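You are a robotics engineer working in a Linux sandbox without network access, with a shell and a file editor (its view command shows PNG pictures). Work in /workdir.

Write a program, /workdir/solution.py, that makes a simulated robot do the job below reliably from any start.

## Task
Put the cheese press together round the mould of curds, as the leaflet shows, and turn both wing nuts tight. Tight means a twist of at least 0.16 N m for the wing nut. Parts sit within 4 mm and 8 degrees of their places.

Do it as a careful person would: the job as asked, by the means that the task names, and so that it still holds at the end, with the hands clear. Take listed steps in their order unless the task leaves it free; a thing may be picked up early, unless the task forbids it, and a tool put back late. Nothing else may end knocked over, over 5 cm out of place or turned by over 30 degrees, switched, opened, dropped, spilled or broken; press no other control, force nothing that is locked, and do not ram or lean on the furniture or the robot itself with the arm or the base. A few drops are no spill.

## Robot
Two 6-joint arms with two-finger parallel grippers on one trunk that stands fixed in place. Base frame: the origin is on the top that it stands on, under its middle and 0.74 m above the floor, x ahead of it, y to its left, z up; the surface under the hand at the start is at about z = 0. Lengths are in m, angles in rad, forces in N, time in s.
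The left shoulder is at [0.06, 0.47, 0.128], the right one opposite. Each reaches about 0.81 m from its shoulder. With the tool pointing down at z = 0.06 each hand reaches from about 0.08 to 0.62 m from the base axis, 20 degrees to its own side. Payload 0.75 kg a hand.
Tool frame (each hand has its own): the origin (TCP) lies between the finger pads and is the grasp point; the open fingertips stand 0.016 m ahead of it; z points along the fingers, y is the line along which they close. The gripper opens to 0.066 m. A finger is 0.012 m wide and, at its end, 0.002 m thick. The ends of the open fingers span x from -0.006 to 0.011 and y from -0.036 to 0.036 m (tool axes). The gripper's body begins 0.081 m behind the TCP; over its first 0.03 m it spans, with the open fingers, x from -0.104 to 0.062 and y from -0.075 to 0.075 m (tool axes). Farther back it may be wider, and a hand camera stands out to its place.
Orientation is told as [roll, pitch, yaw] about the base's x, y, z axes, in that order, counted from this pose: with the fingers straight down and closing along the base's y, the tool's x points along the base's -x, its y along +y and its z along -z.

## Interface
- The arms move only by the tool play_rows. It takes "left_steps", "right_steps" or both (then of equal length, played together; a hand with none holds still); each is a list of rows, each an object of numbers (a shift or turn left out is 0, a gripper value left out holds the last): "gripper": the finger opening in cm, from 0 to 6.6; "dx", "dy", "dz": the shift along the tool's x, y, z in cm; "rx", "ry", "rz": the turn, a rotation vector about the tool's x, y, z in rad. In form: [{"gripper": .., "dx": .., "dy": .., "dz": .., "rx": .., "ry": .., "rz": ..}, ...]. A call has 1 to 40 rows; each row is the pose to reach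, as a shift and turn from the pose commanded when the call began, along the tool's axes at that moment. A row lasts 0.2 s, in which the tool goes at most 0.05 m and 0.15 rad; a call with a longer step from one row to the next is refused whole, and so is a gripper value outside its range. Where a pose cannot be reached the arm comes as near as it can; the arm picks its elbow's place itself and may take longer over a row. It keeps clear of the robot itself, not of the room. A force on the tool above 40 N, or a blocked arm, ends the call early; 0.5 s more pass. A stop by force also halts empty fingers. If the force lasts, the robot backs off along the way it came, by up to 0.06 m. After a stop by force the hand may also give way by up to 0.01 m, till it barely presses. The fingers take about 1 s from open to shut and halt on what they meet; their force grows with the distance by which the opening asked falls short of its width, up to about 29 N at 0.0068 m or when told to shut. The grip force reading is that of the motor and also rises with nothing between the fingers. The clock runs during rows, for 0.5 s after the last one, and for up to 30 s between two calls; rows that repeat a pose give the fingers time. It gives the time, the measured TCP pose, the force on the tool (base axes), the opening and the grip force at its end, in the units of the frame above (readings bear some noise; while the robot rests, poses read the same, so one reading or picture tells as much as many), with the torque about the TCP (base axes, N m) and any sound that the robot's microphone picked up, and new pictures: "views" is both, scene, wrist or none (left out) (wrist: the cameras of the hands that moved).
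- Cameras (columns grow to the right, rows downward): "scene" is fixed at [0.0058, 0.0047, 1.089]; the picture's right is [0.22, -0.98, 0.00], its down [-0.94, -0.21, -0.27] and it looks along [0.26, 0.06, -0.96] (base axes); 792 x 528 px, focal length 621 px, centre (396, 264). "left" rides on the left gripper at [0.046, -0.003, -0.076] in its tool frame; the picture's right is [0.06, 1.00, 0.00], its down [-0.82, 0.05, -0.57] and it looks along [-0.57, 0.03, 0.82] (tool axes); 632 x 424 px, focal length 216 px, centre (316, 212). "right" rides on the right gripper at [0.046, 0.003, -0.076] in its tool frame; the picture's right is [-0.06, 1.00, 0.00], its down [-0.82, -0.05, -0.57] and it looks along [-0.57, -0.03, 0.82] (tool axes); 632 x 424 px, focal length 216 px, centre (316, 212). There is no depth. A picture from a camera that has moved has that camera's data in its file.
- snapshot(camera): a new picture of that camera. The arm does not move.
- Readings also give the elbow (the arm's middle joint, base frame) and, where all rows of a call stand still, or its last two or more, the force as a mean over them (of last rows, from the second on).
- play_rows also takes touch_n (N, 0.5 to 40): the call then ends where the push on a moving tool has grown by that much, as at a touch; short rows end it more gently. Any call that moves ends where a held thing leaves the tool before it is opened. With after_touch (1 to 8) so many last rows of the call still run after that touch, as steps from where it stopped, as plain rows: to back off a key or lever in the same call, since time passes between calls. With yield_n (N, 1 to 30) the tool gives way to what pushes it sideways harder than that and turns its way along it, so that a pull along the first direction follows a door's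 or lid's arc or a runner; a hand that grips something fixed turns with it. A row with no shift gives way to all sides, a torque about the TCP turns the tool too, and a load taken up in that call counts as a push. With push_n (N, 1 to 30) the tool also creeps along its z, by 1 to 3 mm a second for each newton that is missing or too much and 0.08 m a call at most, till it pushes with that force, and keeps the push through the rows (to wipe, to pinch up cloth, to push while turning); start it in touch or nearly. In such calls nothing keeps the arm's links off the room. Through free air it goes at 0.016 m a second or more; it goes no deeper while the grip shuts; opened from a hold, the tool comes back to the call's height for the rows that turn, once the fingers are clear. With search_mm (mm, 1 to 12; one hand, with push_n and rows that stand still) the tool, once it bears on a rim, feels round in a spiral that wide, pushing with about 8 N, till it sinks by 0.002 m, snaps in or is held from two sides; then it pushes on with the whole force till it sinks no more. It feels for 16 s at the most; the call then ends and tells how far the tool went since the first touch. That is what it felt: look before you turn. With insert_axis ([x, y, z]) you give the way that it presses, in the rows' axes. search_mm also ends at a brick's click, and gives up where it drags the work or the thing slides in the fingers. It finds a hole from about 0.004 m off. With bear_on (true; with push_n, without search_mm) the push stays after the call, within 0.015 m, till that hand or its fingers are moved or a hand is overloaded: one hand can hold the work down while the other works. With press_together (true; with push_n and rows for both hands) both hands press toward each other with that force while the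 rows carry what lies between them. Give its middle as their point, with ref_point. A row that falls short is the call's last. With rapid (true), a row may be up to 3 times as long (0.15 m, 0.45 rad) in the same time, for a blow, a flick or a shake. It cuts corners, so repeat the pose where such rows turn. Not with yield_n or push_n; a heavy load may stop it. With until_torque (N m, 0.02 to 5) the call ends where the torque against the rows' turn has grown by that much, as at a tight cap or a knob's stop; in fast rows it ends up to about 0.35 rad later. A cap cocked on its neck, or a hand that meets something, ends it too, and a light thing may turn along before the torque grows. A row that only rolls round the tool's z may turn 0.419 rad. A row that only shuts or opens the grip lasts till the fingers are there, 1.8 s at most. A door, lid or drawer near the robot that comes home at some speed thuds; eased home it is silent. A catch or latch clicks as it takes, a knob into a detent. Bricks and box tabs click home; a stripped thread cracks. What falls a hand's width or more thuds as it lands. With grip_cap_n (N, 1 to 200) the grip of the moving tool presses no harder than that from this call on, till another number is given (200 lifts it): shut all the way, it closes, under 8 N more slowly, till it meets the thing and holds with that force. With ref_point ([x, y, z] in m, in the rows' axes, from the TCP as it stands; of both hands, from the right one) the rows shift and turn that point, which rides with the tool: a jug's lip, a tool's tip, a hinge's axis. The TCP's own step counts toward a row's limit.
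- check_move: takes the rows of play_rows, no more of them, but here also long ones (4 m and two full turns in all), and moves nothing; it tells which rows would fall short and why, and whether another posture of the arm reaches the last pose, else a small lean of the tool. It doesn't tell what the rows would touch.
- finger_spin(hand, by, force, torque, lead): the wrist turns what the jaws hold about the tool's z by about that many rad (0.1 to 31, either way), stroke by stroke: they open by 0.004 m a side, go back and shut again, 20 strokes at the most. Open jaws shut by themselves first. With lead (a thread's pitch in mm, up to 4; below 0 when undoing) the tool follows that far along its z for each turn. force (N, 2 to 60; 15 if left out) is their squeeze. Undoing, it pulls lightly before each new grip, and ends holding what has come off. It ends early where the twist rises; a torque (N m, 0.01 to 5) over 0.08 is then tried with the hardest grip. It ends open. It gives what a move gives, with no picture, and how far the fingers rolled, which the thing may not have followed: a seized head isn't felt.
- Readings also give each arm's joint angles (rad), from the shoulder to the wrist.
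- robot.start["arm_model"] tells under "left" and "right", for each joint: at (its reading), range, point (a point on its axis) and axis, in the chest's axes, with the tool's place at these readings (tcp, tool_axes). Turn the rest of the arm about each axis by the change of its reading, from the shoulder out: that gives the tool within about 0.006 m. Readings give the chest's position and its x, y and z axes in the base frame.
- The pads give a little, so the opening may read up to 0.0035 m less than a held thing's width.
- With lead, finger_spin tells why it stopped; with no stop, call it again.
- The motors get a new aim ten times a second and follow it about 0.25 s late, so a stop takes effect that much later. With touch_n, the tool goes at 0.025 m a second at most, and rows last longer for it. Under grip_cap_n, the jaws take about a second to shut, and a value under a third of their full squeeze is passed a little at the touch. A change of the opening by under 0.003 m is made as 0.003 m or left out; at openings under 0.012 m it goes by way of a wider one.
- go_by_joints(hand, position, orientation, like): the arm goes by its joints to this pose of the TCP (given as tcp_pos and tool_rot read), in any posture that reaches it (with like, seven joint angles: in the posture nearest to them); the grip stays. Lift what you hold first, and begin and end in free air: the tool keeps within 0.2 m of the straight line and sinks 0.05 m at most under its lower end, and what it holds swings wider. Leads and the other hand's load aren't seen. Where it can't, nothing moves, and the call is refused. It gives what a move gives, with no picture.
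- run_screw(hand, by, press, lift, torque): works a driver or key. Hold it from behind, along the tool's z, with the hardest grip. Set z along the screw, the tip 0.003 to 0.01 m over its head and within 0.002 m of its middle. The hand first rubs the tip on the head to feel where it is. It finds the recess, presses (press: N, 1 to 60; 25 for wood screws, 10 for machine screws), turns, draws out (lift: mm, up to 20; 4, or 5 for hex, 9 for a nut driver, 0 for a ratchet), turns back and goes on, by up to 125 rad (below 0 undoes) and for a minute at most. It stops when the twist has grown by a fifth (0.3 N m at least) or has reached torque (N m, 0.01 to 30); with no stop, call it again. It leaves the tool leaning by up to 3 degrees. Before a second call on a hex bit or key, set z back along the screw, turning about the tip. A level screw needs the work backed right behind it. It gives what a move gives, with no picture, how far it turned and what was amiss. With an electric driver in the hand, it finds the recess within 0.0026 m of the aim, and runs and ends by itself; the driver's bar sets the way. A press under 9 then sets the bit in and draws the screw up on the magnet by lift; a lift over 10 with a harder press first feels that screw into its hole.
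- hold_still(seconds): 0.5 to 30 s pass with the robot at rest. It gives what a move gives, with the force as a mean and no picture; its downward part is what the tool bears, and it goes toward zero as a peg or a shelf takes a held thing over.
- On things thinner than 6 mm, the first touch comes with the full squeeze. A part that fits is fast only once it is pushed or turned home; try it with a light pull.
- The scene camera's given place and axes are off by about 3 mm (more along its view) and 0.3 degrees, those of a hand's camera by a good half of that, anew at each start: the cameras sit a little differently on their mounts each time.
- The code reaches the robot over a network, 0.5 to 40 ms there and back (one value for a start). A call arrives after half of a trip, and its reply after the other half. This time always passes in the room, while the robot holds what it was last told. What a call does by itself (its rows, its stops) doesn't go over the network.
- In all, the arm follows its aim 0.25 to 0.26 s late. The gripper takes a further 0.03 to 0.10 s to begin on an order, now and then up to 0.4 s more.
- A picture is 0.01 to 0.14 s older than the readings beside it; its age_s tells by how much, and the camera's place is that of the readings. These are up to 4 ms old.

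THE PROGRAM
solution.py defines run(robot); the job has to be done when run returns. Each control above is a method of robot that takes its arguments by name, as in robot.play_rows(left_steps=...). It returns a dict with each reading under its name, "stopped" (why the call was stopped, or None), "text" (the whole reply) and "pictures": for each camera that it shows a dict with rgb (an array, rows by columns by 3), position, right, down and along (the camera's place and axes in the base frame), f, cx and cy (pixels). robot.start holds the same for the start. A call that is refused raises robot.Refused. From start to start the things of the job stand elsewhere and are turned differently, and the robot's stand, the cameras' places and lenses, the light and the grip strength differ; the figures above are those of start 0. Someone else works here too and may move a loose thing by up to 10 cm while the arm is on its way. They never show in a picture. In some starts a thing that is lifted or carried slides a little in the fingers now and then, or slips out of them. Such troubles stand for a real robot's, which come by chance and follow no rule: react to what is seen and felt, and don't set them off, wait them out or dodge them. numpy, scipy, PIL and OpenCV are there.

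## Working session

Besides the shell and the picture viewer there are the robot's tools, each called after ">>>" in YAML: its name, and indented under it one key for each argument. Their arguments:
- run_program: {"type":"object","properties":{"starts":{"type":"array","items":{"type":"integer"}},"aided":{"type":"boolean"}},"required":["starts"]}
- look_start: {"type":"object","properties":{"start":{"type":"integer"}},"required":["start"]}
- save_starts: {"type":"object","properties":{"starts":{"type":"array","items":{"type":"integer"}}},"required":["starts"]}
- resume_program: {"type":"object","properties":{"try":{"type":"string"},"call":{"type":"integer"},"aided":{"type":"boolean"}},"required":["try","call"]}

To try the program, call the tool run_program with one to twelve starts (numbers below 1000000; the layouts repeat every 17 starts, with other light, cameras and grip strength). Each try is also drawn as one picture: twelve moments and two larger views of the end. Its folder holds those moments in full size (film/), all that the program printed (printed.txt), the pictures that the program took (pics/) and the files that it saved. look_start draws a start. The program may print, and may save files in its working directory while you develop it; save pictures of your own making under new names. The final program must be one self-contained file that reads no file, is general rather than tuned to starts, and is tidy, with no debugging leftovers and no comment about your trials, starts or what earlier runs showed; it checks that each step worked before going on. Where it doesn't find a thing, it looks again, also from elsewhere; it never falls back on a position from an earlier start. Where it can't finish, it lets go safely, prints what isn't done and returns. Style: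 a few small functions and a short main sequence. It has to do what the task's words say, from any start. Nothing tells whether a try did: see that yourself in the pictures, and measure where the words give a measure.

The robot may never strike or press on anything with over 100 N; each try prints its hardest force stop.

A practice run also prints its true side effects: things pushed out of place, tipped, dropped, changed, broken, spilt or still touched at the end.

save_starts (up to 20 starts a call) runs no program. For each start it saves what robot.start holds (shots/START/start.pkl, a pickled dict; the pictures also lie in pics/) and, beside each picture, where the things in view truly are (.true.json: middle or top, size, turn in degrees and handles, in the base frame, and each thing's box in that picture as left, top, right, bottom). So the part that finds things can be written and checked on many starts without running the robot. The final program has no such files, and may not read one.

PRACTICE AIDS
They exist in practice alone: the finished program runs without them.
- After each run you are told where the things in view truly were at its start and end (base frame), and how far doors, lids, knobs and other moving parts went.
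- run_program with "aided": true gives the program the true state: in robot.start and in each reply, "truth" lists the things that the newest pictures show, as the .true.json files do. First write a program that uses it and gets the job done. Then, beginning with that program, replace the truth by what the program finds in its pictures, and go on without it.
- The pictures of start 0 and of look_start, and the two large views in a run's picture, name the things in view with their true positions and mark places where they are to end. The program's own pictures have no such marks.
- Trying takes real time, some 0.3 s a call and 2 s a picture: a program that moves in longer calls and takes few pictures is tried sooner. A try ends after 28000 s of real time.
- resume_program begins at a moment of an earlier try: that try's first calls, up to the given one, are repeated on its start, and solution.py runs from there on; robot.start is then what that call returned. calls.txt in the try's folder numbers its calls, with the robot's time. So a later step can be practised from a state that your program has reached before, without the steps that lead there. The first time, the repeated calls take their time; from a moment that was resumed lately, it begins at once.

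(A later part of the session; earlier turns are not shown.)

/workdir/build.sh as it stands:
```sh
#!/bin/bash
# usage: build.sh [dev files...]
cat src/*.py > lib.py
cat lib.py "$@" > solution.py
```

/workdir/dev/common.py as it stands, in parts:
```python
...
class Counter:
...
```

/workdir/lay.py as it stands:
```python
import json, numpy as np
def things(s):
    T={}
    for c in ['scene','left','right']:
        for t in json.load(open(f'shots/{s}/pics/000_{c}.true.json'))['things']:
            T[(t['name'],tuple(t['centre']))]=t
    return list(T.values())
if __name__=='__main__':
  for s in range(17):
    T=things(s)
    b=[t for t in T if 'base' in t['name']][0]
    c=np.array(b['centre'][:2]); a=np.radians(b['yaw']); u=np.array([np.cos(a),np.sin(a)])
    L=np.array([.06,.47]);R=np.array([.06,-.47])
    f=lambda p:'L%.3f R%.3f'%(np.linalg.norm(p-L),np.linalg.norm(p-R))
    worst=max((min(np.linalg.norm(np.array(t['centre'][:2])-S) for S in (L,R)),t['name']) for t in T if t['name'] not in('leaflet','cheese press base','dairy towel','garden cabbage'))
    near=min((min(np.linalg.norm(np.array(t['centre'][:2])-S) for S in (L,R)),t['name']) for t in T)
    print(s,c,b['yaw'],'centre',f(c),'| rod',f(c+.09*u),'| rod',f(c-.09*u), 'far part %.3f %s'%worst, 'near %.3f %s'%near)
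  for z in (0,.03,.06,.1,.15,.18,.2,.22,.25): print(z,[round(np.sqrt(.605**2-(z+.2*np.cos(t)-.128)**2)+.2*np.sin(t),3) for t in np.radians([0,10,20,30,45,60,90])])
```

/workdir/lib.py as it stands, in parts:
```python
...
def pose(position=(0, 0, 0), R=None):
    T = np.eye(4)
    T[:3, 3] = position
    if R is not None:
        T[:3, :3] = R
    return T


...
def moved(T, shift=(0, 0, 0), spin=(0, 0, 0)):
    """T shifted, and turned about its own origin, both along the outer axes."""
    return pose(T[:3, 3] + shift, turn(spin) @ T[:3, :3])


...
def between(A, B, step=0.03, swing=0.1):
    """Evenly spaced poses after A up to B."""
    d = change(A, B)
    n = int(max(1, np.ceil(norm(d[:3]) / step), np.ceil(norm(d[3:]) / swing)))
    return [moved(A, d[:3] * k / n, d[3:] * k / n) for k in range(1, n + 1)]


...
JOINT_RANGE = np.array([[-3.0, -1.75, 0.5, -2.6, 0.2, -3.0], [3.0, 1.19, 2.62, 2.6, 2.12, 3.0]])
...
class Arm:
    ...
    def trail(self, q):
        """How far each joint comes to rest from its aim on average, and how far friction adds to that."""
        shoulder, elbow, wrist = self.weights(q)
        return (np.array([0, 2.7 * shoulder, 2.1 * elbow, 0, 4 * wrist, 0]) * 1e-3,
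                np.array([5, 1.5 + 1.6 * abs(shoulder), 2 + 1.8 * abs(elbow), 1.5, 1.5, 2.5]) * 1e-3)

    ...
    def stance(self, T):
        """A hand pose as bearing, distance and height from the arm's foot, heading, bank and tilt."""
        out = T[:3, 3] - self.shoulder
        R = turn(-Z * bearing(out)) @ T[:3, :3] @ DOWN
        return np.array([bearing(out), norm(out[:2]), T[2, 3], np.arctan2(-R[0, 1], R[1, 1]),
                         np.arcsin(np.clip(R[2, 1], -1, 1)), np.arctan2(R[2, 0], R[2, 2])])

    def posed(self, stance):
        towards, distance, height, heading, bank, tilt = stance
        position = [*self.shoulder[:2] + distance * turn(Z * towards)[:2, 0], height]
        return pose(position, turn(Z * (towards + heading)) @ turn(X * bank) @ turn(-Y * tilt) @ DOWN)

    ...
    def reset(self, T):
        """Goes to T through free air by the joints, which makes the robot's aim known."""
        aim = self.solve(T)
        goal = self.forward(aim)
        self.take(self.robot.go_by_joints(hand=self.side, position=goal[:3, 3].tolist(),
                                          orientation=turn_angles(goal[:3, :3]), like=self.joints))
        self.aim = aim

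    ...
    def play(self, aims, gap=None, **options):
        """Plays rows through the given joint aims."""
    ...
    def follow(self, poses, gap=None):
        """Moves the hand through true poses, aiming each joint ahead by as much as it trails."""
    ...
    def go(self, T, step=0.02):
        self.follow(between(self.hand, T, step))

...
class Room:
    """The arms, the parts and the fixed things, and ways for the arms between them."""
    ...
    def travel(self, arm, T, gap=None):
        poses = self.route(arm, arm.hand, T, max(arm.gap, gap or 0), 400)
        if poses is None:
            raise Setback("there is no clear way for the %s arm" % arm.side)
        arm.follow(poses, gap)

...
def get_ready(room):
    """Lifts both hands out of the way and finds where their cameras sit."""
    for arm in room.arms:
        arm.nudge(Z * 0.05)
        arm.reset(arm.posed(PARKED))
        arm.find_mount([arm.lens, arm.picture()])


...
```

```bash
cd /workdir && cat > dev/e14.py <<'E'
def run(robot):
    robot=Counter(robot); room=LAST['room']=Room(robot); get_ready(room)
    JOINT_RANGE[1,2]=3.0
    arm=room.arms[1]
    st=arm.stance(pose([.171,-.377,.04])); st[3:]=np.radians([-133,0,32]); T=arm.posed(st)
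    def show(tag): print(tag,((arm.q-arm.aim-arm.trail(arm.q)[0])*1e3).round(),[l for l in robot.last['text'].split('\n') if not l.startswith(('left_','right_','chest','clock','truth'))])
    room.travel(arm,moved(T,Z*.14)); show('high')
    arm.follow(between(arm.hand,moved(T,Z*.07))+between(moved(T,Z*.07),moved(T,Z*.14))); show('dip')
    for z in (.12,.105,.10,.095,.09,.085,.07): arm.go(moved(T,Z*z)); show(z)
    arm.play([arm.aim]); show('still')
    try: arm.reset(arm.hand); show('reset')
    except robot.Refused as e: print('refused',e)
E
./build.sh dev/common.py dev/e14.py; ls t*.py; head -30 t1.py
```

```text
t1.py
t2.py
t20.py
t21.py
t22.py
t23.py
t24.py
t25.py
t3.py
t4.py
t5.py
from solution import *
from lay import things
import sys
from multiprocessing import Pool
class Fake:
    def __init__(s,start): s.start=start
def job(s):
    room=Room(Fake(pickle.load(open(f'shots/{s}/start.pkl','rb')))); tr=things(s)+things(s+17); seen=set()
    for t in tr:
        key=(t['name'],*np.round(t['centre'][:2],1))
        if t['name'] in NAMES and not any(p.kind==NAMES[t['name']] and norm(p.T[:2,3]-t['centre'][:2])<.03 for p in room.parts):
            T=truth_pose(t); n=NAMES[t['name']]
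            if n=='nut': T=T@NUT_LYING
            room.parts.append(Part(n,T))
            if n=='gauge': room.fixed.append((HOLDER,T))
    add_leaflet(room,dict(truth=[t for t in tr if t['name']=='leaflet'][:1]))
    room.base=[p for p in room.parts if p.kind=='base'][0]; room.base.seat=np.eye(4); out=[]; t0=time.time()
    for a in room.arms: a.q=a.solve(a.posed(PARKED))
    for n,(kind,guide,z,entry) in enumerate(STEPS+[('nut','base',198,199.2)]*2):
        if rod_reach(room,room.base.T)>.535:
            d=plan_drag(room,.52)
            if d: out.append('DRAG %s %.2f>%.2f %dcm'%(d[0].side[0],rod_reach(room,room.base.T),rod_reach(room,d[3][-1]),len(d[3])-1)); room.move_base(d[3][-1])
        x=0 if kind not in('spring','collar','nut') else ROD_X*(1 if n%2 else -1); seat=pose([x,0,z*MM]); seats=[seat@upright([0,0,0],a*DEG) for a in range(0,180 if kind=='nut' else 1,15)]
        P=sorted([(*p,part) for part in room.parts if part.kind==kind and part.seat is None for st in seats for p in plans(room,part,room.base.T@st,(entry-z)*MM+.03)],key=lambda p:p[0])
        if P:
            cost,arm,grip,start,end,part=P[0]; r0=room.route(arm,arm.posed(PARKED),moved(start,Z*HOVER),grip.opening); arm.held,arm.grasp=part,inv(start)@part.T
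            r=room.route(arm,moved(start,Z*HOVER),moved(end,Z*((entry-z)*MM+.03)),grip.width); arm.held=None
            out.append('%s:%s%.0f/%.0f%s'%(kind[:3],arm.side[0],arm.stance(end)[5]/DEG,cost,'' if r and r0 else ' NOROUTE'))
        else: out.append(kind[:3]+':NONE'); part=[p for p in room.parts if p.kind==kind and p.seat is None]; part=part[0] if part else None
        if part: part.seat=seat; room.move_base(room.base.T)
```

>>> run_program:
  starts: [10]
  aided: true

```text
start 10: the program ran to its end; ended at 24 s after 17 calls; force stops 0; side effects: none; picture: runs/040_start10/film.png
truly, at the start (base frame, m): cheese press base middle [0.392, 0.048, 0.1], turned -4.0 degrees; drip tray middle [0.438, 0.239, 0.007], turned 7.0 degrees; draining dish middle [0.244, 0.268, 0.011], turned -84.0 degrees; curd mould middle [0.34, -0.224, 0.035], turned 151.0 degrees; wooden follower middle [0.491, -0.192, 0.015], turned -114.0 degrees; pusher block middle [0.469, -0.383, 0.017], turned -162.0 degrees; pressure bar middle [0.195, 0.027, 0.01], turned -86.0 degrees; pressure gauge middle [0.405, 0.375, 0.036], turned -90.0 degrees; press spring middle [0.277, 0.368, 0.015], turned 50.0 degrees; brass collar middle [0.471, 0.432, 0.004], turned 80.0 degrees; press spring middle [0.385, -0.119, 0.015], turned 14.0 degrees; brass collar middle [0.171, -0.377, 0.004], turned 8.0 degrees; wing nut middle [0.086, 0.246, 0.008], turned -106.0 degrees; wing nut middle [0.092, -0.225, 0.008], turned -100.0 degrees; leaflet middle [0.67, 0.046, 0.133], turned -90.0 degrees
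truly, at the end (base frame, m): cheese press base middle [0.392, 0.048, 0.1], turned -4.0 degrees; drip tray middle [0.438, 0.239, 0.007], turned 7.0 degrees; draining dish middle [0.244, 0.268, 0.011], turned -84.0 degrees; curd mould middle [0.34, -0.224, 0.035], turned 151.0 degrees; wooden follower middle [0.491, -0.192, 0.015], turned -114.0 degrees; pusher block middle [0.469, -0.383, 0.017], turned -162.0 degrees; pressure bar middle [0.195, 0.027, 0.01], turned -86.0 degrees; pressure gauge middle [0.405, 0.375, 0.036], turned -90.0 degrees; press spring middle [0.277, 0.368, 0.015], turned 50.0 degrees; brass collar middle [0.471, 0.432, 0.004], turned 80.0 degrees; press spring middle [0.385, -0.119, 0.015], turned 14.0 degrees; brass collar middle [0.171, -0.377, 0.004], turned 8.0 degrees; wing nut middle [0.086, 0.246, 0.008], turned -106.0 degrees; wing nut middle [0.092, -0.225, 0.008], turned -100.0 degrees
high [ -8.  -4.  -6.  -3.  -3. -15.] ["right joints allow a turn about the tool's z of: [0.349, -5.585]"]
dip [ -7.  18.  15.   5. -19.   4.] ["right joints allow a turn about the tool's z of: [0.349, -5.585]"]
0.12 [ -7.  -1.   2.  -0. -15.  -1.] ["right joints allow a turn about the tool's z of: [0.349, -5.76]"]
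0.105 [ -1.  -6.   3.  -0. -11.   4.] ["right joints allow a turn about the tool's z of: [0.349, -5.76]"]
0.1 [ 5. -3.  3.  2. -9.  1.] ["right joints allow a turn about the tool's z of: [0.349, -5.76]"]
0.095 [ 3. -1. -4.  2. -6. -8.] ["right joints allow a turn about the tool's z of: [0.349, -5.76]"]
0.09 [ -4.   0. -10.   1.  -1.  -6.] ["right joints allow a turn about the tool's z of: [0.349, -5.76]"]
0.085 [-7. -2. -8. -1. -5. -6.] ["right joints allow a turn about the tool's z of: [0.349, -5.76]"]
0.07 [-7. -7. -6. -3.  0. -7.] ["right joints allow a turn about the tool's z of: [0.175, -5.76]"]
still [-7. -5. -6. -3. -2. -7.] ["right joints allow a turn about the tool's z of: [0.175, -5.76]"]
reset [ 0. -7. -5. -0.  0. -0.] []
```

```bash
cd /workdir && wc -l src/*.py && cat src/a_geo.py src/b_shapes.py
```

```text
   91 src/a_geo.py
  105 src/b_shapes.py
  251 src/c_sight.py
  292 src/d_arm.py
  152 src/e_room.py
   67 src/f_calibrate.py
  272 src/g_survey.py
  459 src/h_handle.py
   76 src/i_nuts.py
  102 src/j_drag.py
  130 src/k_main.py
 1997 total
"""Puts the cheese press together as its leaflet shows and turns both wing nuts tight.

Every part is modelled as a few convex solids.  The same models serve to find the parts in the
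pictures, to calibrate the arms and to plan moves that touch nothing.  Poses are 4 x 4 matrices.
"""
import itertools
from collections import namedtuple

import cv2
import numpy as np
from numpy.linalg import inv, norm
from scipy.ndimage import gaussian_filter1d
from scipy.optimize import least_squares
from scipy.spatial import ConvexHull, KDTree

MM = 0.001
DEG = np.pi / 180
X, Y, Z = np.eye(3)
DOWN = np.diag([-1.0, 1.0, -1.0])


class Setback(Exception):
    """A step did not work out; it may be tried again."""


# ---------------------------------------------------------------- geometry

def turn(vector):
    return cv2.Rodrigues(np.asarray(vector, float))[0]


def turn_vector(R):
    axis = np.array([R[2, 1] - R[1, 2], R[0, 2] - R[2, 0], R[1, 0] - R[0, 1]]) / 2
    angle = np.arctan2(norm(axis), (np.trace(R) - 1) / 2)
    return cv2.Rodrigues(R)[0].ravel() if angle > 3 else axis / np.sinc(angle / np.pi)


def pose(position=(0, 0, 0), R=None):
    T = np.eye(4)
    T[:3, 3] = position
    if R is not None:
        T[:3, :3] = R
    return T


def upright(position, yaw=0.0):
    return pose(position, turn(Z * yaw))


def moved(T, shift=(0, 0, 0), spin=(0, 0, 0)):
    """T shifted, and turned about its own origin, both along the outer axes."""
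    return pose(T[:3, 3] + shift, turn(spin) @ T[:3, :3])


def change(A, B):
    """The shift and the turn that take pose A to pose B."""
    return np.r_[B[:3, 3] - A[:3, 3], turn_vector(B[:3, :3] @ A[:3, :3].T)]


def between(A, B, step=0.03, swing=0.1):
    """Evenly spaced poses after A up to B."""
    d = change(A, B)
    n = int(max(1, np.ceil(norm(d[:3]) / step), np.ceil(norm(d[3:]) / swing)))
    return [moved(A, d[:3] * k / n, d[3:] * k / n) for k in range(1, n + 1)]


def apply(T, points):
    return np.asarray(points) @ T[:3, :3].T + T[:3, 3]


def unit(vector):
    return vector / norm(vector)


def wrap(angle, period=2 * np.pi):
    return (angle + period / 2) % period - period / 2


def bearing(vector):
    return np.arctan2(vector[1], vector[0])


def lean(T):
    """The angle between a pose's z axis and the vertical."""
    return np.arccos(np.clip(T[2, 2], -1, 1))


def levelled(T, height):
    return upright([T[0, 3], T[1, 3], height], bearing(T[:, 0]))


# ---------------------------------------------------------------- the parts (lengths in mm)

# Colours as log(red / green) and log(blue / green) relative to the table, with their spreads.
COLOURS = {
    "table": (0.0, 0.0, 0.09, 0.08), "wood": (0.42, -0.18, 0.13, 0.16),
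    "dark wood": (0.56, -0.05, 0.16, 0.14), "tin": (0.12, 0.22, 0.16, 0.10),
    "blue": (-0.35, 0.65, 0.45, 0.35), "white": (0.27, 0.10, 0.11, 0.13),
    "cream": (0.31, -0.02, 0.10, 0.13), "red": (1.40, 0.08, 0.55, 0.30),
    "brass": (0.36, -0.75, 0.20, 0.42), "steel": (0.20, 0.20, 0.16, 0.12),
}


FACE, HOLE = 1, -1


class Solid:
    """A convex piece of a part.  A flat one, a FACE or a HOLE, shows its outline but hides nothing."""

    def __init__(self, corners, colour=None, flat=0):
        self.corners = np.array(corners, float) * MM
        self.colour, self.flat = colour, flat
        if not flat:
            self.planes = np.unique(ConvexHull(self.corners).equations.round(7), axis=0)


def ring(radius, z, at=(0, 0)):
    a = np.linspace(0, 2 * np.pi, 48 if radius > 20 else 24, endpoint=False)
    return np.c_[at[0] + radius * np.cos(a), at[1] + radius * np.sin(a), z + 0 * a]


def drum(colour, *levels, at=(0, 0)):
    """A round solid through the given (radius, height) levels."""
    return Solid(np.vstack([ring(r, z, at) for r, z in levels]), colour)


def box(colour, xs, ys, zs, flat=0):
    return Solid(list(itertools.product(xs, ys, zs)), colour, flat)


def mouth(colour, radius, z, at=(0, 0)):
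    return Solid(ring(radius, z, at), colour, HOLE)


def face(colour, radius, z):
    return Solid(ring(radius, z), colour, FACE)


def finger(side, back, gap=0.0):
    """The last part of one finger, from its tip to that far behind the tool's origin."""
    corners = [(PAD_X + x * (8.1 - 0.235 * z + 0.0016 * z * z), side * (gap / 2 + y), z)
               for x in (-1, 1) for z in (16, 2, -back) for y in (max(0, 2 - z) / 10, 8.3 - 0.42 * z)]
    return Solid(corners, "black")


def wing(side):
    corners = [(7, 2.4), (11.6, 2.4), (20.1, 14), (18.5, 22), (12.6, 22), (7, 11)]
    return Solid([(side * x, y, z) for x, z in corners for y in (-1.5, 1.5)], "steel")


def skin(shape, spacing):
    """Points spread over a shape's surface."""
    points = []
    for solid in shape:
        for a, b, c in [] if solid.flat else solid.corners[ConvexHull(solid.corners).simplices]:
            steps = np.linspace(0, 1, int(2 * max(norm(a - b), norm(b - c), norm(c - a)) / spacing) + 2)
            points += [a + u * (b - a) + v * (c - a) for u in steps for v in steps if u + v < 1.001]
    points = np.array(points)
    points = points[np.argsort(-norm(points - points.mean(0), axis=1))]
    return points[np.unique(np.round(points / spacing), axis=0, return_index=True)[1]]


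PAD_X = 2.9
FINGERS = {side: [finger(side, 58), box("black", (-26, 32), (0, side * 42), (-80, -52))] for side in (1, -1)}
HAND_SHAPE = [box("black", (-38, 36), (-77, 77), (-105, -75)), box("black", (-38, 30), (-46, 46), (-225, -105)),
              box("black", (-108, -38), (-26, 26), (-138, -93)), box("black", (30, 62), (-13, 13), (-102, -72))]
FINGER_SKIN, HAND_SKIN = skin(FINGERS[1], 0.008), skin(HAND_SHAPE, 0.013)

ROD_X, ROD_TOP = 88 * MM, 199.2 * MM
ROD = [drum(None, (3.75, z0), (3.75, z1)) for z0, z1 in ((31, 75), (75, 120), (120, 160))] + \
      [drum("steel", (3.7, 160), (3.7, 198.5), (3, 199.2)), drum("steel", (8.5, 29.6), (8.5, 31))]
BASE = [box(None, (-111.5, 111.5), (-71.7, 71.7), (4.9, 29.6)), box("wood", (-111.5, 111.5), (-71.7, 71.7), (29.6,), FACE)] + \
       [Solid(solid.corners / MM + X * x, solid.colour) for solid in ROD for x in (-88, 88)] + \
       [drum("dark wood", (3.45, 29.6), (3.45, 38.1), at=(x, y)) for x in (-47.35, 47.35) for y in (-47.35, 47.35)]
SHAPES = {
    "base": BASE,
    "tray": [drum(None, (61.5, 0), (63, 13)), face("tin", 63, 13), mouth("tin", 59.8, 13)],
    "dish": [drum("blue", (56.2, 0), (56.5, 22)), face("blue", 56.5, 22), mouth("blue", 52.4, 22)],
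    "mould": [drum("white", (52, 0), (52, 70)), face("white", 52, 70), mouth("white", 49, 70)],
    "follower": [drum("wood", (47.9, 0), (47.9, 11.8)), face("wood", 47.9, 11.8),
                 drum("wood", (13, 11.8), (13, 29.6)), face("wood", 13, 29.6)],
    "block": [drum("dark wood", (24, 0), (24, 33.7)), face("dark wood", 24, 33.7)],
    "bar": [box("wood", (-108, 108), (-18, 18), (0, 20)), box("wood", (-108, 108), (-18, 18), (20,), FACE),
            box("wood", (-12.7, 12.7), (-4.7, 4.7), (20,), HOLE), mouth("wood", 4.7, 20, (88, 0)), mouth("wood", 4.7, 20, (-88, 0))],
    "gauge": [box("cream", (-12, 12), (-4.1, 4.1), (0, 68))],
    "spring": [drum("red", (9.45, 0), (9.45, 30)), mouth("red", 4.85, 30)],
    "collar": [drum(None, (12.25, 0), (12.25, 7.8)), face("brass", 12.25, 7.8), mouth("brass", 4.65, 7.8)],
    "nut": [drum("steel", (7.7, 0), (7.7, 10.8)), face(None, 7.7, 10.8), mouth(None, 3.7, 10.4), wing(1), wing(-1)],
}
STACK = ("tray", "dish", "mould", "follower", "block")
ROUND = (*STACK, "spring", "collar")
FRAME = ("base", "bar", "gauge", "spring", "collar")
HOLDER = [box("dark wood", (-23, 23), (-69, 17), (-2, 11))]
ARM_FOOT = [drum(None, (r, 0), (r, z)) for r, z in ((112, 30), (85, 90), (68, 200))]
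CAMERA_POST = [drum(None, (52, 0), (52, 60)), box(None, (-150, 25), (-25, 25), (0, 900))]
LEAFLET = [box(None, (z / 2 - 30, 195), (-212, 212), (0, z)) for z in (60, 110, 160, 210, 268)]
```

```bash
cd /workdir && cat src/d_arm.py src/e_room.py
```

```text
# ---------------------------------------------------------------- the arms

UPPER_ARM, FOREARM, HAND = np.array([0.0596, 0.3]), 0.3, 0.1997
JOINT_RANGE = np.array([[-3.0, -1.75, 0.5, -2.6, 0.2, -3.0], [3.0, 1.19, 2.62, 2.6, 2.12, 3.0]])
BIG_JOINTS = np.array([1, 1, 1, 0, 0, 0])
OPEN, SHUT = 0.066, 0.8 * MM
PARKED = (0, 0.22, 0.28, 0, 0, 0)
# What calibration finds for an arm, and how far each is expected to lie from its usual value:
# joint offsets, sag of three joints, shift and tilt of the arm's foot, shift and turn of the camera.
USUAL = np.zeros(20)
UNUSUAL = np.r_[0.025, 0.01, 0.01, 0.05, 0.025, 0.05, [0.001] * 3, [2.5 * MM] * 3, [0.005] * 2, [0.8 * MM] * 3, [0.003] * 3]


def read_turn(angles):
    roll, pitch, yaw = angles
    return turn(Z * yaw) @ turn(Y * pitch) @ turn(X * roll) @ DOWN


def turn_angles(R):
    R = R @ DOWN
    return [float(a) for a in (np.arctan2(R[2, 1], R[2, 2]), -np.arcsin(R[2, 0]), np.arctan2(R[1, 0], R[0, 0]))]


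class Arm:
    """One arm: its kinematics as calibrated, its camera, and moves that allow for joint friction."""

    def __init__(self, robot, side):
        self.robot, self.side = robot, side
        self.sign = 1 if side == "left" else -1
        self.senses = np.array([-self.sign, 1, 1, -self.sign, 1, -self.sign])
        start = robot.start
        self.shoulder = np.array(start["arm_model"][side]["point"][1]) + Z * start["chest position"][2]
        self.lens = start["pictures"][side]
        self.table = View(self.lens).table
        self.other, self.held, self.grasp = None, None, None
        self.edges, self.twists = np.zeros((2, 6)), []
        self.take(start)
        self.aim = self.q.copy()
        self.camera = inv(self.forward(self.q)) @ camera_pose(self.lens)
        self.tune(USUAL)

    def tune(self, values):
        self.offset, self.sag, shift, tilt, camera = np.split(values, [6, 9, 12, 14])
        self.foot = pose(self.shoulder + shift, turn([*tilt, 0])) @ pose(-self.shoulder)
        self.mount = moved(self.camera, camera[:3], camera[3:])

    # kinematics

    def forward(self, q):
        R = turn(Z * q[0])
        elbow = self.shoulder + R @ turn(Y * q[1]) @ [UPPER_ARM[0], 0, UPPER_ARM[1]]
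        R = R @ turn(Y * (q[1] + q[2]))
        wrist = elbow + FOREARM * R[:, 2]
        R = R @ turn(Z * q[3]) @ turn(Y * q[4]) @ turn(Z * q[5])
        return pose(wrist + HAND * R[:, 2], R)

    def slopes(self, q):
        T = self.forward(q)
        return np.array([change(T, self.forward(q + step)) for step in 1e-5 * np.eye(6)]).T / 1e-5

    def inverse(self, T):
        """The elbow-up joint angles for a pose; beyond its reach the elbow comes out straight."""
        wrist = T[:3, 3] - HAND * T[:3, 2] - self.shoulder
        upper, kink = norm(UPPER_ARM), np.arctan2(*UPPER_ARM)
        bend = np.arccos(np.clip((wrist @ wrist - upper ** 2 - FOREARM ** 2) / (2 * upper * FOREARM), -1, 1))
        rise = np.arctan2(norm(wrist[:2]), wrist[2]) - np.arctan2(FOREARM * np.sin(bend), upper + FOREARM * np.cos(bend))
        R = turn(-Y * (rise + bend)) @ turn(-Z * bearing(wrist)) @ T[:3, :3]
        return np.array([bearing(wrist), rise - kink, bend + kink, np.arctan2(R[1, 2], R[0, 2]),
                         np.arccos(np.clip(R[2, 2], -1, 1)), np.arctan2(R[2, 1], -R[2, 0])])

    def weights(self, q):
        """The torque that weight puts on the shoulder, the elbow and the wrist."""
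        upper = UPPER_ARM @ [np.cos(q[1]), np.sin(q[1])]
        fore, hand = FOREARM * np.sin(q[1] + q[2]), HAND * np.sin(q[1] + q[2] + q[4])
        return 9.81 * np.cumsum([0.34 * hand, 1.32 * fore, 2.1 * upper])[::-1]

    def error(self, q):
        """How far the true joint angles lie from the readings: fixed offsets and sag under weight."""
        return self.offset + np.insert(self.sag * self.weights(q), [0, 2, 3], 0)

    def trail(self, q):
        """How far each joint comes to rest from its aim on average, and how far friction adds to that."""
        shoulder, elbow, wrist = self.weights(q)
        return (np.array([0, 2.7 * shoulder, 2.1 * elbow, 0, 4 * wrist, 0]) * 1e-3,
                np.array([5, 1.5 + 1.6 * abs(shoulder), 2 + 1.8 * abs(elbow), 1.5, 1.5, 2.5]) * 1e-3)

    def solve(self, T):
        """The readings at which the hand truly has pose T."""
        true = self.inverse(inv(self.foot) @ T)
        return true - self.error(true - self.error(true))

    def strain(self, T):
        """How awkward a pose is for this arm: small where it is easy, infinite where it is out of reach."""
        q = self.solve(T)
        room = np.minimum(q - JOINT_RANGE[0], JOINT_RANGE[1] - q)
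        return np.inf if room.min() < 0 else float((0.12 / (room + 0.1)).sum() + 0.03 * q[5] ** 2)

    def reaches(self, T):
        return self.strain(T) < np.inf

    def body(self, T, gap, loaded=True):
        """Points on the forearm, the hand and, if loaded, what it holds."""
        finger = FINGER_SKIN + Y * gap / 2
        points = [HAND_SKIN, finger, finger * [1, -1, 1]]
        if self.held and loaded:
            points.append(apply(self.grasp, self.held.skin))
        q, wrist = self.inverse(T), T[:3, 3] - HAND * T[:3, 2]
        back = turn(Z * q[0]) @ turn(Y * (q[1] + q[2])) @ -Z
        return np.vstack([apply(T, np.vstack(points)), wrist - 0.045 * Z + np.outer(np.arange(0, FOREARM, 0.02), back)])

    def hand_at(self, q):
        return self.foot @ self.forward(q + self.error(q))

    @property
    def hand(self):
        return self.hand_at(self.q)

    def stance(self, T):
        """A hand pose as bearing, distance and height from the arm's foot, heading, bank and tilt."""
        out = T[:3, 3] - self.shoulder
        R = turn(-Z * bearing(out)) @ T[:3, :3] @ DOWN
        return np.array([bearing(out), norm(out[:2]), T[2, 3], np.arctan2(-R[0, 1], R[1, 1]),
                         np.arcsin(np.clip(R[2, 1], -1, 1)), np.arctan2(R[2, 0], R[2, 2])])

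    def posed(self, stance):
        towards, distance, height, heading, bank, tilt = stance
        position = [*self.shoulder[:2] + distance * turn(Z * towards)[:2, 0], height]
        return pose(position, turn(Z * (towards + heading)) @ turn(X * bank) @ turn(-Y * tilt) @ DOWN)

    def sweep(self, A, B):
        """The poses after A up to B, along an arc round the arm's foot."""
        a, b = self.stance(A), self.stance(B)
        n = int(np.ceil(max(norm((b - a)[:3] * [max(a[1], b[1]), 1, 1]) / 0.03, abs(b - a)[[0, 3, 4, 5]].sum() / 0.11, 1)))
        return [self.posed(a + (b - a) * k / n) for k in range(1, n + 1)]

    # readings and pictures

    def take(self, reply):
        """Takes in the readings; the joint angles are sharpened by the pose, which has other noise."""
        side = self.side
        T = pose(reply[side + "_tcp_pos"], read_turn(reply[side + "_tool_rot"]))
        self.joints = list(reply[side + "_joint angles"])
        q = np.delete(self.joints, 2) * self.senses
        weight = 1 / np.repeat([0.15 * MM, 1.2e-3, 0.5e-3], [3, 3, 6])
        slopes = np.vstack([self.slopes(q), np.eye(6)]) * weight[:, None]
        self.q = q + np.linalg.lstsq(slopes, np.r_[change(self.forward(q), T), [0] * 6] * weight)[0]
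        self.gap = reply[side + "_finger_gap"]
        self.force, self.torque = np.array(reply[side + "_ft_force"]), np.array(reply[side + "_torque"])

    def fingers(self, hand):
        return [(shape, hand @ pose(Y * side * self.gap / 2)) for side, shape in FINGERS.items()]

    def shapes(self):
        return [*self.fingers(self.hand), (HAND_SHAPE, self.hand)]

    def picture(self):
        return self.robot.snapshot(camera=self.side)["pictures"][self.side]

    def hiders(self, hand):
        """What of the robot stands in the camera's way: these fingers and the other hand."""
        return self.fingers(hand) + self.other.shapes()

    def look(self):
        return View(self.picture(), self.hand @ self.mount, self.hiders(self.hand), self.table)

    # calibration

    def find_mount(self, pictures):
        """Corrects the camera's place on the hand by where the open fingertips show."""
        tips = [finger(side, 11, OPEN / MM) for side in (1, -1)]
        spread = [3 * MM] * 3 + [0.2 * DEG] * 3
        fits = [refine([View(p, self.camera, table=self.table)], [Fit(tips, np.eye(4), spread)], reaches=(12, 8, 4, 2.5, 2))
                for p in pictures]
        shift = np.median([change(np.eye(4), fit.T) for fit in fits], axis=0)
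        self.camera = inv(moved(np.eye(4), shift[:3], shift[3:])) @ self.camera
        self.tune(USUAL)

    # moves

    def reset(self, T):
        """Goes to T through free air by the joints, which makes the robot's aim known."""
        aim = self.solve(T)
        goal = self.forward(aim)
        self.take(self.robot.go_by_joints(hand=self.side, position=goal[:3, 3].tolist(),
                                          orientation=turn_angles(goal[:3, :3]), like=self.joints))
        self.aim = aim

    def spaced(self, aims):
        """These joint aims, with more between those that lie farther apart than a row can go."""
        rows = [self.aim]
        for aim in aims:
            step, rolls = change(self.forward(rows[-1]), self.forward(aim)), np.array_equal(aim[:5], rows[-1][:5])
            size = abs(aim[5] - rows[-1][5]) / 0.36 if rolls else max(norm(step[:3]) / 0.045, norm(step[3:]) / 0.14)
            rows += list(np.linspace(rows[-1], aim, int(size) + 2)[1:])
        return rows[1:]

    def play(self, aims, gap=None, **options):
        """Plays rows through the given joint aims."""
        aims = self.spaced(aims)
        for first in range(0, len(aims), 40):
            back, rows = inv(self.forward(self.aim)), []
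            for aim in aims[first:first + 40]:
                step = back @ self.forward(aim)
                values = np.r_[step[:3, 3] * 100, turn_vector(step[:3, :3])].tolist()
                rows.append(dict(zip(("dx", "dy", "dz", "rx", "ry", "rz"), values)))
                if gap is not None:
                    rows[-1]["gripper"] = float(gap * 100)
            reply = self.robot.play_rows(**{self.side + "_steps": rows}, **options)
            self.take(reply)
            self.aim = aim
            if reply["stopped"]:
                self.aim = self.q.copy()
                raise Setback("the %s arm was %s" % (self.side, reply["stopped"]))

    def follow(self, poses, gap=None):
        """Moves the hand through true poses, aiming each joint ahead by as much as it trails."""
        last, aims = self.q, []
        sag, friction = self.trail(last)
        lag = np.clip((self.aim + sag - last) / friction, -1, 1)
        for T in poses:
            q = self.solve(T)
            sag, friction = self.trail(q)
            lag = np.clip(lag + (q - last) / 0.003, -1, 1)
            aims.append(q - sag + lag * friction)
            last = q
        self.play(aims, gap)
        self.edges = np.zeros((2, 6))

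    def go(self, T, step=0.02):
        self.follow(between(self.hand, T, step))

    def nudge(self, shift):
        """Moves the aim on from where it is, whatever the hand has made of it."""
        T = self.forward(self.aim)
        self.play([self.inverse(P) for P in between(T, moved(T, shift), 0.008)])

    def steer(self, T):
        """One small step to pose T.  Each big joint that is off is aimed past its friction; what the
        joints then fall short by goes into edges, one row for each way of turning."""
        goal, before = self.solve(T), self.q
        sag, friction = self.trail(goal)
        way = np.sign(goal - before) * (abs(goal - before) > 0.8e-3) * BIG_JOINTS
        share = np.array([1 + way, 1 - way]) / 2
        self.play([goal - sag + way * friction + (share * self.edges).sum(0)])
        short = (goal - self.q) * np.where(BIG_JOINTS, 0.6 * abs(way), 0.35)
        stuck = abs(way) * ((self.q - before) * way < 0.5e-3) > 0
        short[stuck] = (way * np.maximum(abs(short), 1.5e-3))[stuck]
        self.edges = np.clip(self.edges + np.ceil(share) * short, -0.014, 0.014)

    def miss(self, T):
        """How far the held part, or else the hand, lies from where it would be with the hand at T."""
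        point = self.grasp[:3, 3] if self.held else np.zeros(3)
        return apply(T, point) - apply(self.hand, point)

    def settle(self, T, within, tries=10):
        """Steers the hand till it is that near to pose T (twice that in height)."""
        for _ in range(tries):
            if norm(self.miss(T) * [1, 1, 0.5]) < within and norm(change(self.hand, T)[3:]) < 0.4 * DEG + 5 * within:
                break
            self.steer(T)
        say("   settle", _, self.miss(T) * 1e3, level=2)

    def sink(self, T, step):
        """Lowers the hand straight to pose T, unless it comes to bear on something; tells the height left."""
        left = lowest = -self.miss(T)[2]
        pressed, edges, free = 0, self.edges, None
        while left > 0.6 * MM and pressed < min(left, 5 * MM):
            self.steer(moved(T, Z * max(left - step, -0.5 * MM)))
            left, pressed = -self.miss(T)[2], pressed + 0.6 * step
            say("   sink", self.miss(T) * 1e3, "pressed %.1f" % (pressed * 1e3), self.force, level=2)
            if left < lowest - 0.4 * step:
                lowest, pressed, edges = left, 0, self.edges
            if free is None or not pressed:
                free = self.force[2]
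            elif self.force[2] > free + 7:
                break
        self.edges = edges
        return left

    def roll(self, angle):
        """Turns the wrist alone, to that reading."""
        self.play([np.r_[self.aim[:5], angle]])

    def set_gap(self, gap, force=200):
        self.play([self.aim], gap, grip_cap_n=force)
        self.play([self.aim] * 2)

    def relax(self):
        """Takes off what the arm presses or pulls with."""
        self.play([self.q - self.trail(self.q)[0] + self.edges.mean(0)])


# ---------------------------------------------------------------- the table and what stands on it

class Part:
    """One part of the press.  Once it is fitted, seat is its pose on the base."""

    def __init__(self, kind, T):
        self.kind, self.T, self.origin, self.seat, self.checked = kind, T, T, None, False
        self.shape = SHAPES[kind]
        self.skin = skin(self.shape, 0.012)
        self.size = np.ptp(self.skin, axis=0).max()

    def adopted(self, seen):
        """Its pose as seen; a round part keeps the turn about its axis that it had."""
        if self.kind not in ROUND:
            return seen
        return moved(self.T, seen[:3, 3] - self.T[:3, 3], np.cross(self.T[:3, 2], seen[:3, 2]))


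def joined(parts, origin):
    """Fitted parts as one shape, about an origin on the base."""
    return [Solid(apply(inv(origin) @ part.seat, solid.corners) / MM, solid.colour, solid.flat)
            for part in parts for solid in part.shape]


def outlines(shape, T):
    """Each solid as an upright prism with a rounded rectangle under it: place, turn, half sides, radius, bottom, top."""
    for solid in shape:
        if not solid.flat:
            corners = apply(T, solid.corners).astype(np.float32)
            (x, y), (a, b), angle = cv2.minAreaRect(corners[:, :2].copy())
            centre, radius = cv2.minEnclosingCircle(corners[:, :2].copy())
            round_one = np.pi * radius ** 2 < a * b
            plan = (*centre, 0, 0, 0, radius) if round_one else (x, y, angle * DEG, a / 2, b / 2, 0)
            yield *plan, corners[:, 2].min(), corners[:, 2].max()


class Obstacles:
    """Things to keep clear of, among them the table and an arm that stands still."""

    def __init__(self, things, table=True, arm=None):
        self.table, self.arm = table, arm and KDTree(arm.body(arm.hand, arm.gap))
        self.prisms = np.array([prism for shape, T in things for prism in outlines(shape, T)], np.float32)

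    def distance(self, points):
        low, high = points.min(0), points.max(0)
        x, y, _, a, b, radius, _, top = self.prisms.T
        span = np.hypot(a, b) + radius + 0.04
        near = (x + span > low[0]) & (x - span < high[0]) & (y + span > low[1]) & (y - span < high[1]) & (top + 0.04 > low[2])
        x, y, angle, a, b, radius, bottom, top = self.prisms[near].T
        px, py, pz = points.astype(np.float32).T[..., None]
        cos, sin = np.cos(angle), np.sin(angle)
        u, v = abs((px - x) * cos + (py - y) * sin) - a, abs((py - y) * cos - (px - x) * sin) - b
        aside = np.hypot(u.clip(0), v.clip(0)) - radius
        to_arm = self.arm.query(points[::4], distance_upper_bound=0.08)[0].min() - 0.035 if self.arm else 1
        apart = np.maximum(aside, np.maximum(pz - top, bottom - pz))
        return min(apart.min(initial=0.04), to_arm, low[2] if self.table else 1)


class Room:
    """The arms, the parts and the fixed things, and ways for the arms between them."""

    def __init__(self, robot):
        self.robot, self.arms = robot, [Arm(robot, side) for side in ("left", "right")]
        self.arms[1].other, self.arms[0].other = self.arms
        self.parts, self.base, self.home = [], None, None
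        self.scene, self.scene_error = None, np.eye(4)
        self.begun, self.failed = None, []
        self.fixed = [(CAMERA_POST, np.eye(4))] + [(ARM_FOOT, pose([*arm.shoulder[:2], 0])) for arm in self.arms]
        self.random = np.random.default_rng(0)

    def things(self, *skip):
        """The parts as shapes and poses, a held one where it is now."""
        for arm in self.arms:
            if arm.held:
                arm.held.T = arm.hand @ arm.grasp
        return [(part.shape, part.T) for part in self.parts if part not in skip]

    def obstacles(self, arm):
        return Obstacles(self.fixed + self.things(arm.held), arm=arm.other)

    def fitted(self):
        return [part for part in self.parts if part.seat is not None]

    def loose(self, kind):
        return [part for part in self.parts if part.kind == kind and part.seat is None]

    def move_base(self, T):
        for part in self.fitted():
            part.T = T @ part.seat

    def route(self, arm, A, B, gap, tries=150):
        """Poses from A to B that keep the arm and its load clear of everything, or None."""
        if direct := self.short_route(arm, A, B, gap, tries):
            return direct
        home = arm.posed([*PARKED[:4], *arm.stance(A)[4:]] if arm.held else PARKED)
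        second = self.short_route(arm, home, B, gap, tries)
        first = second and self.short_route(arm, A, home, gap, tries)
        return first and first + second

    def short_route(self, arm, A, B, gap, tries):
        obstacles = self.obstacles(arm)
        ends = [(T, 0.7 * obstacles.distance(arm.body(T, gap)) - 2 * MM) for T in (A, B)]

        def clear(T):
            needed = min(margin, *(room + 0.2 * norm(T[:3, 3] - end[:3, 3]) for end, room in ends))
            return obstacles.distance(arm.body(T, gap)) >= needed

        for margin, count in ((0.025, 20), (0.015, tries)):
            for stops in itertools.islice(self.detours(arm, arm.stance(A), arm.stance(B)), count):
                legs = [arm.sweep(P, Q) for P, Q in zip([A] + stops, stops + [B])]
                poses = [T for leg in legs for T in leg + leg[-1:]]
                if (all(map(clear, poses[::-3])) and all(map(arm.reaches, poses)) and all(map(clear, poses))
                        and abs(np.diff([arm.solve(T) for T in [A] + poses], axis=0)).max() < 0.4):
                    return poses
        return None

    def detours(self, arm, a, b):
        """Stops to try on the way between two stances: none, then ever higher ones, then any."""
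        def raised(stance, height, scatter):
            stance = stance + scatter * self.random.normal(size=6) * [0.2, 0.07, 0, 0.7, 0, 0 if arm.held else 0.3]
            stance[1:3] = max(stance[1], 0.2), max(stance[2], height)
            while stance[1] > 0.3 and not arm.reaches(arm.posed(stance)):
                stance[1] -= 0.02
            return arm.posed(stance)

        yield []
        for height in np.arange(0.08, 0.36, 0.04):
            yield [raised(a, height, 0), raised(b, height, 0)]
        while True:
            height = self.random.uniform(0.1, 0.34)
            yield [raised(stance, height, self.random.integers(2)) for stance in (a, a, b, b)][self.random.integers(2):]

    def travel(self, arm, T, gap=None):
        poses = self.route(arm, arm.hand, T, max(arm.gap, gap or 0), 400)
        if poses is None:
            raise Setback("there is no clear way for the %s arm" % arm.side)
        arm.follow(poses, gap)

    def travel_to_any(self, arm, options):
        """Takes an empty hand to the first of these poses that has a clear way; tells whether there was one."""
        for T in options:
            poses = self.route(arm, arm.hand, T, OPEN, 40)
            if poses:
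                arm.follow(poses, OPEN)
                return True
        return False

    def park(self, arm):
        if norm(arm.hand[:3, 3] - arm.posed(PARKED)[:3, 3]) > 0.03:
            self.travel(arm, arm.posed(PARKED), OPEN)
```

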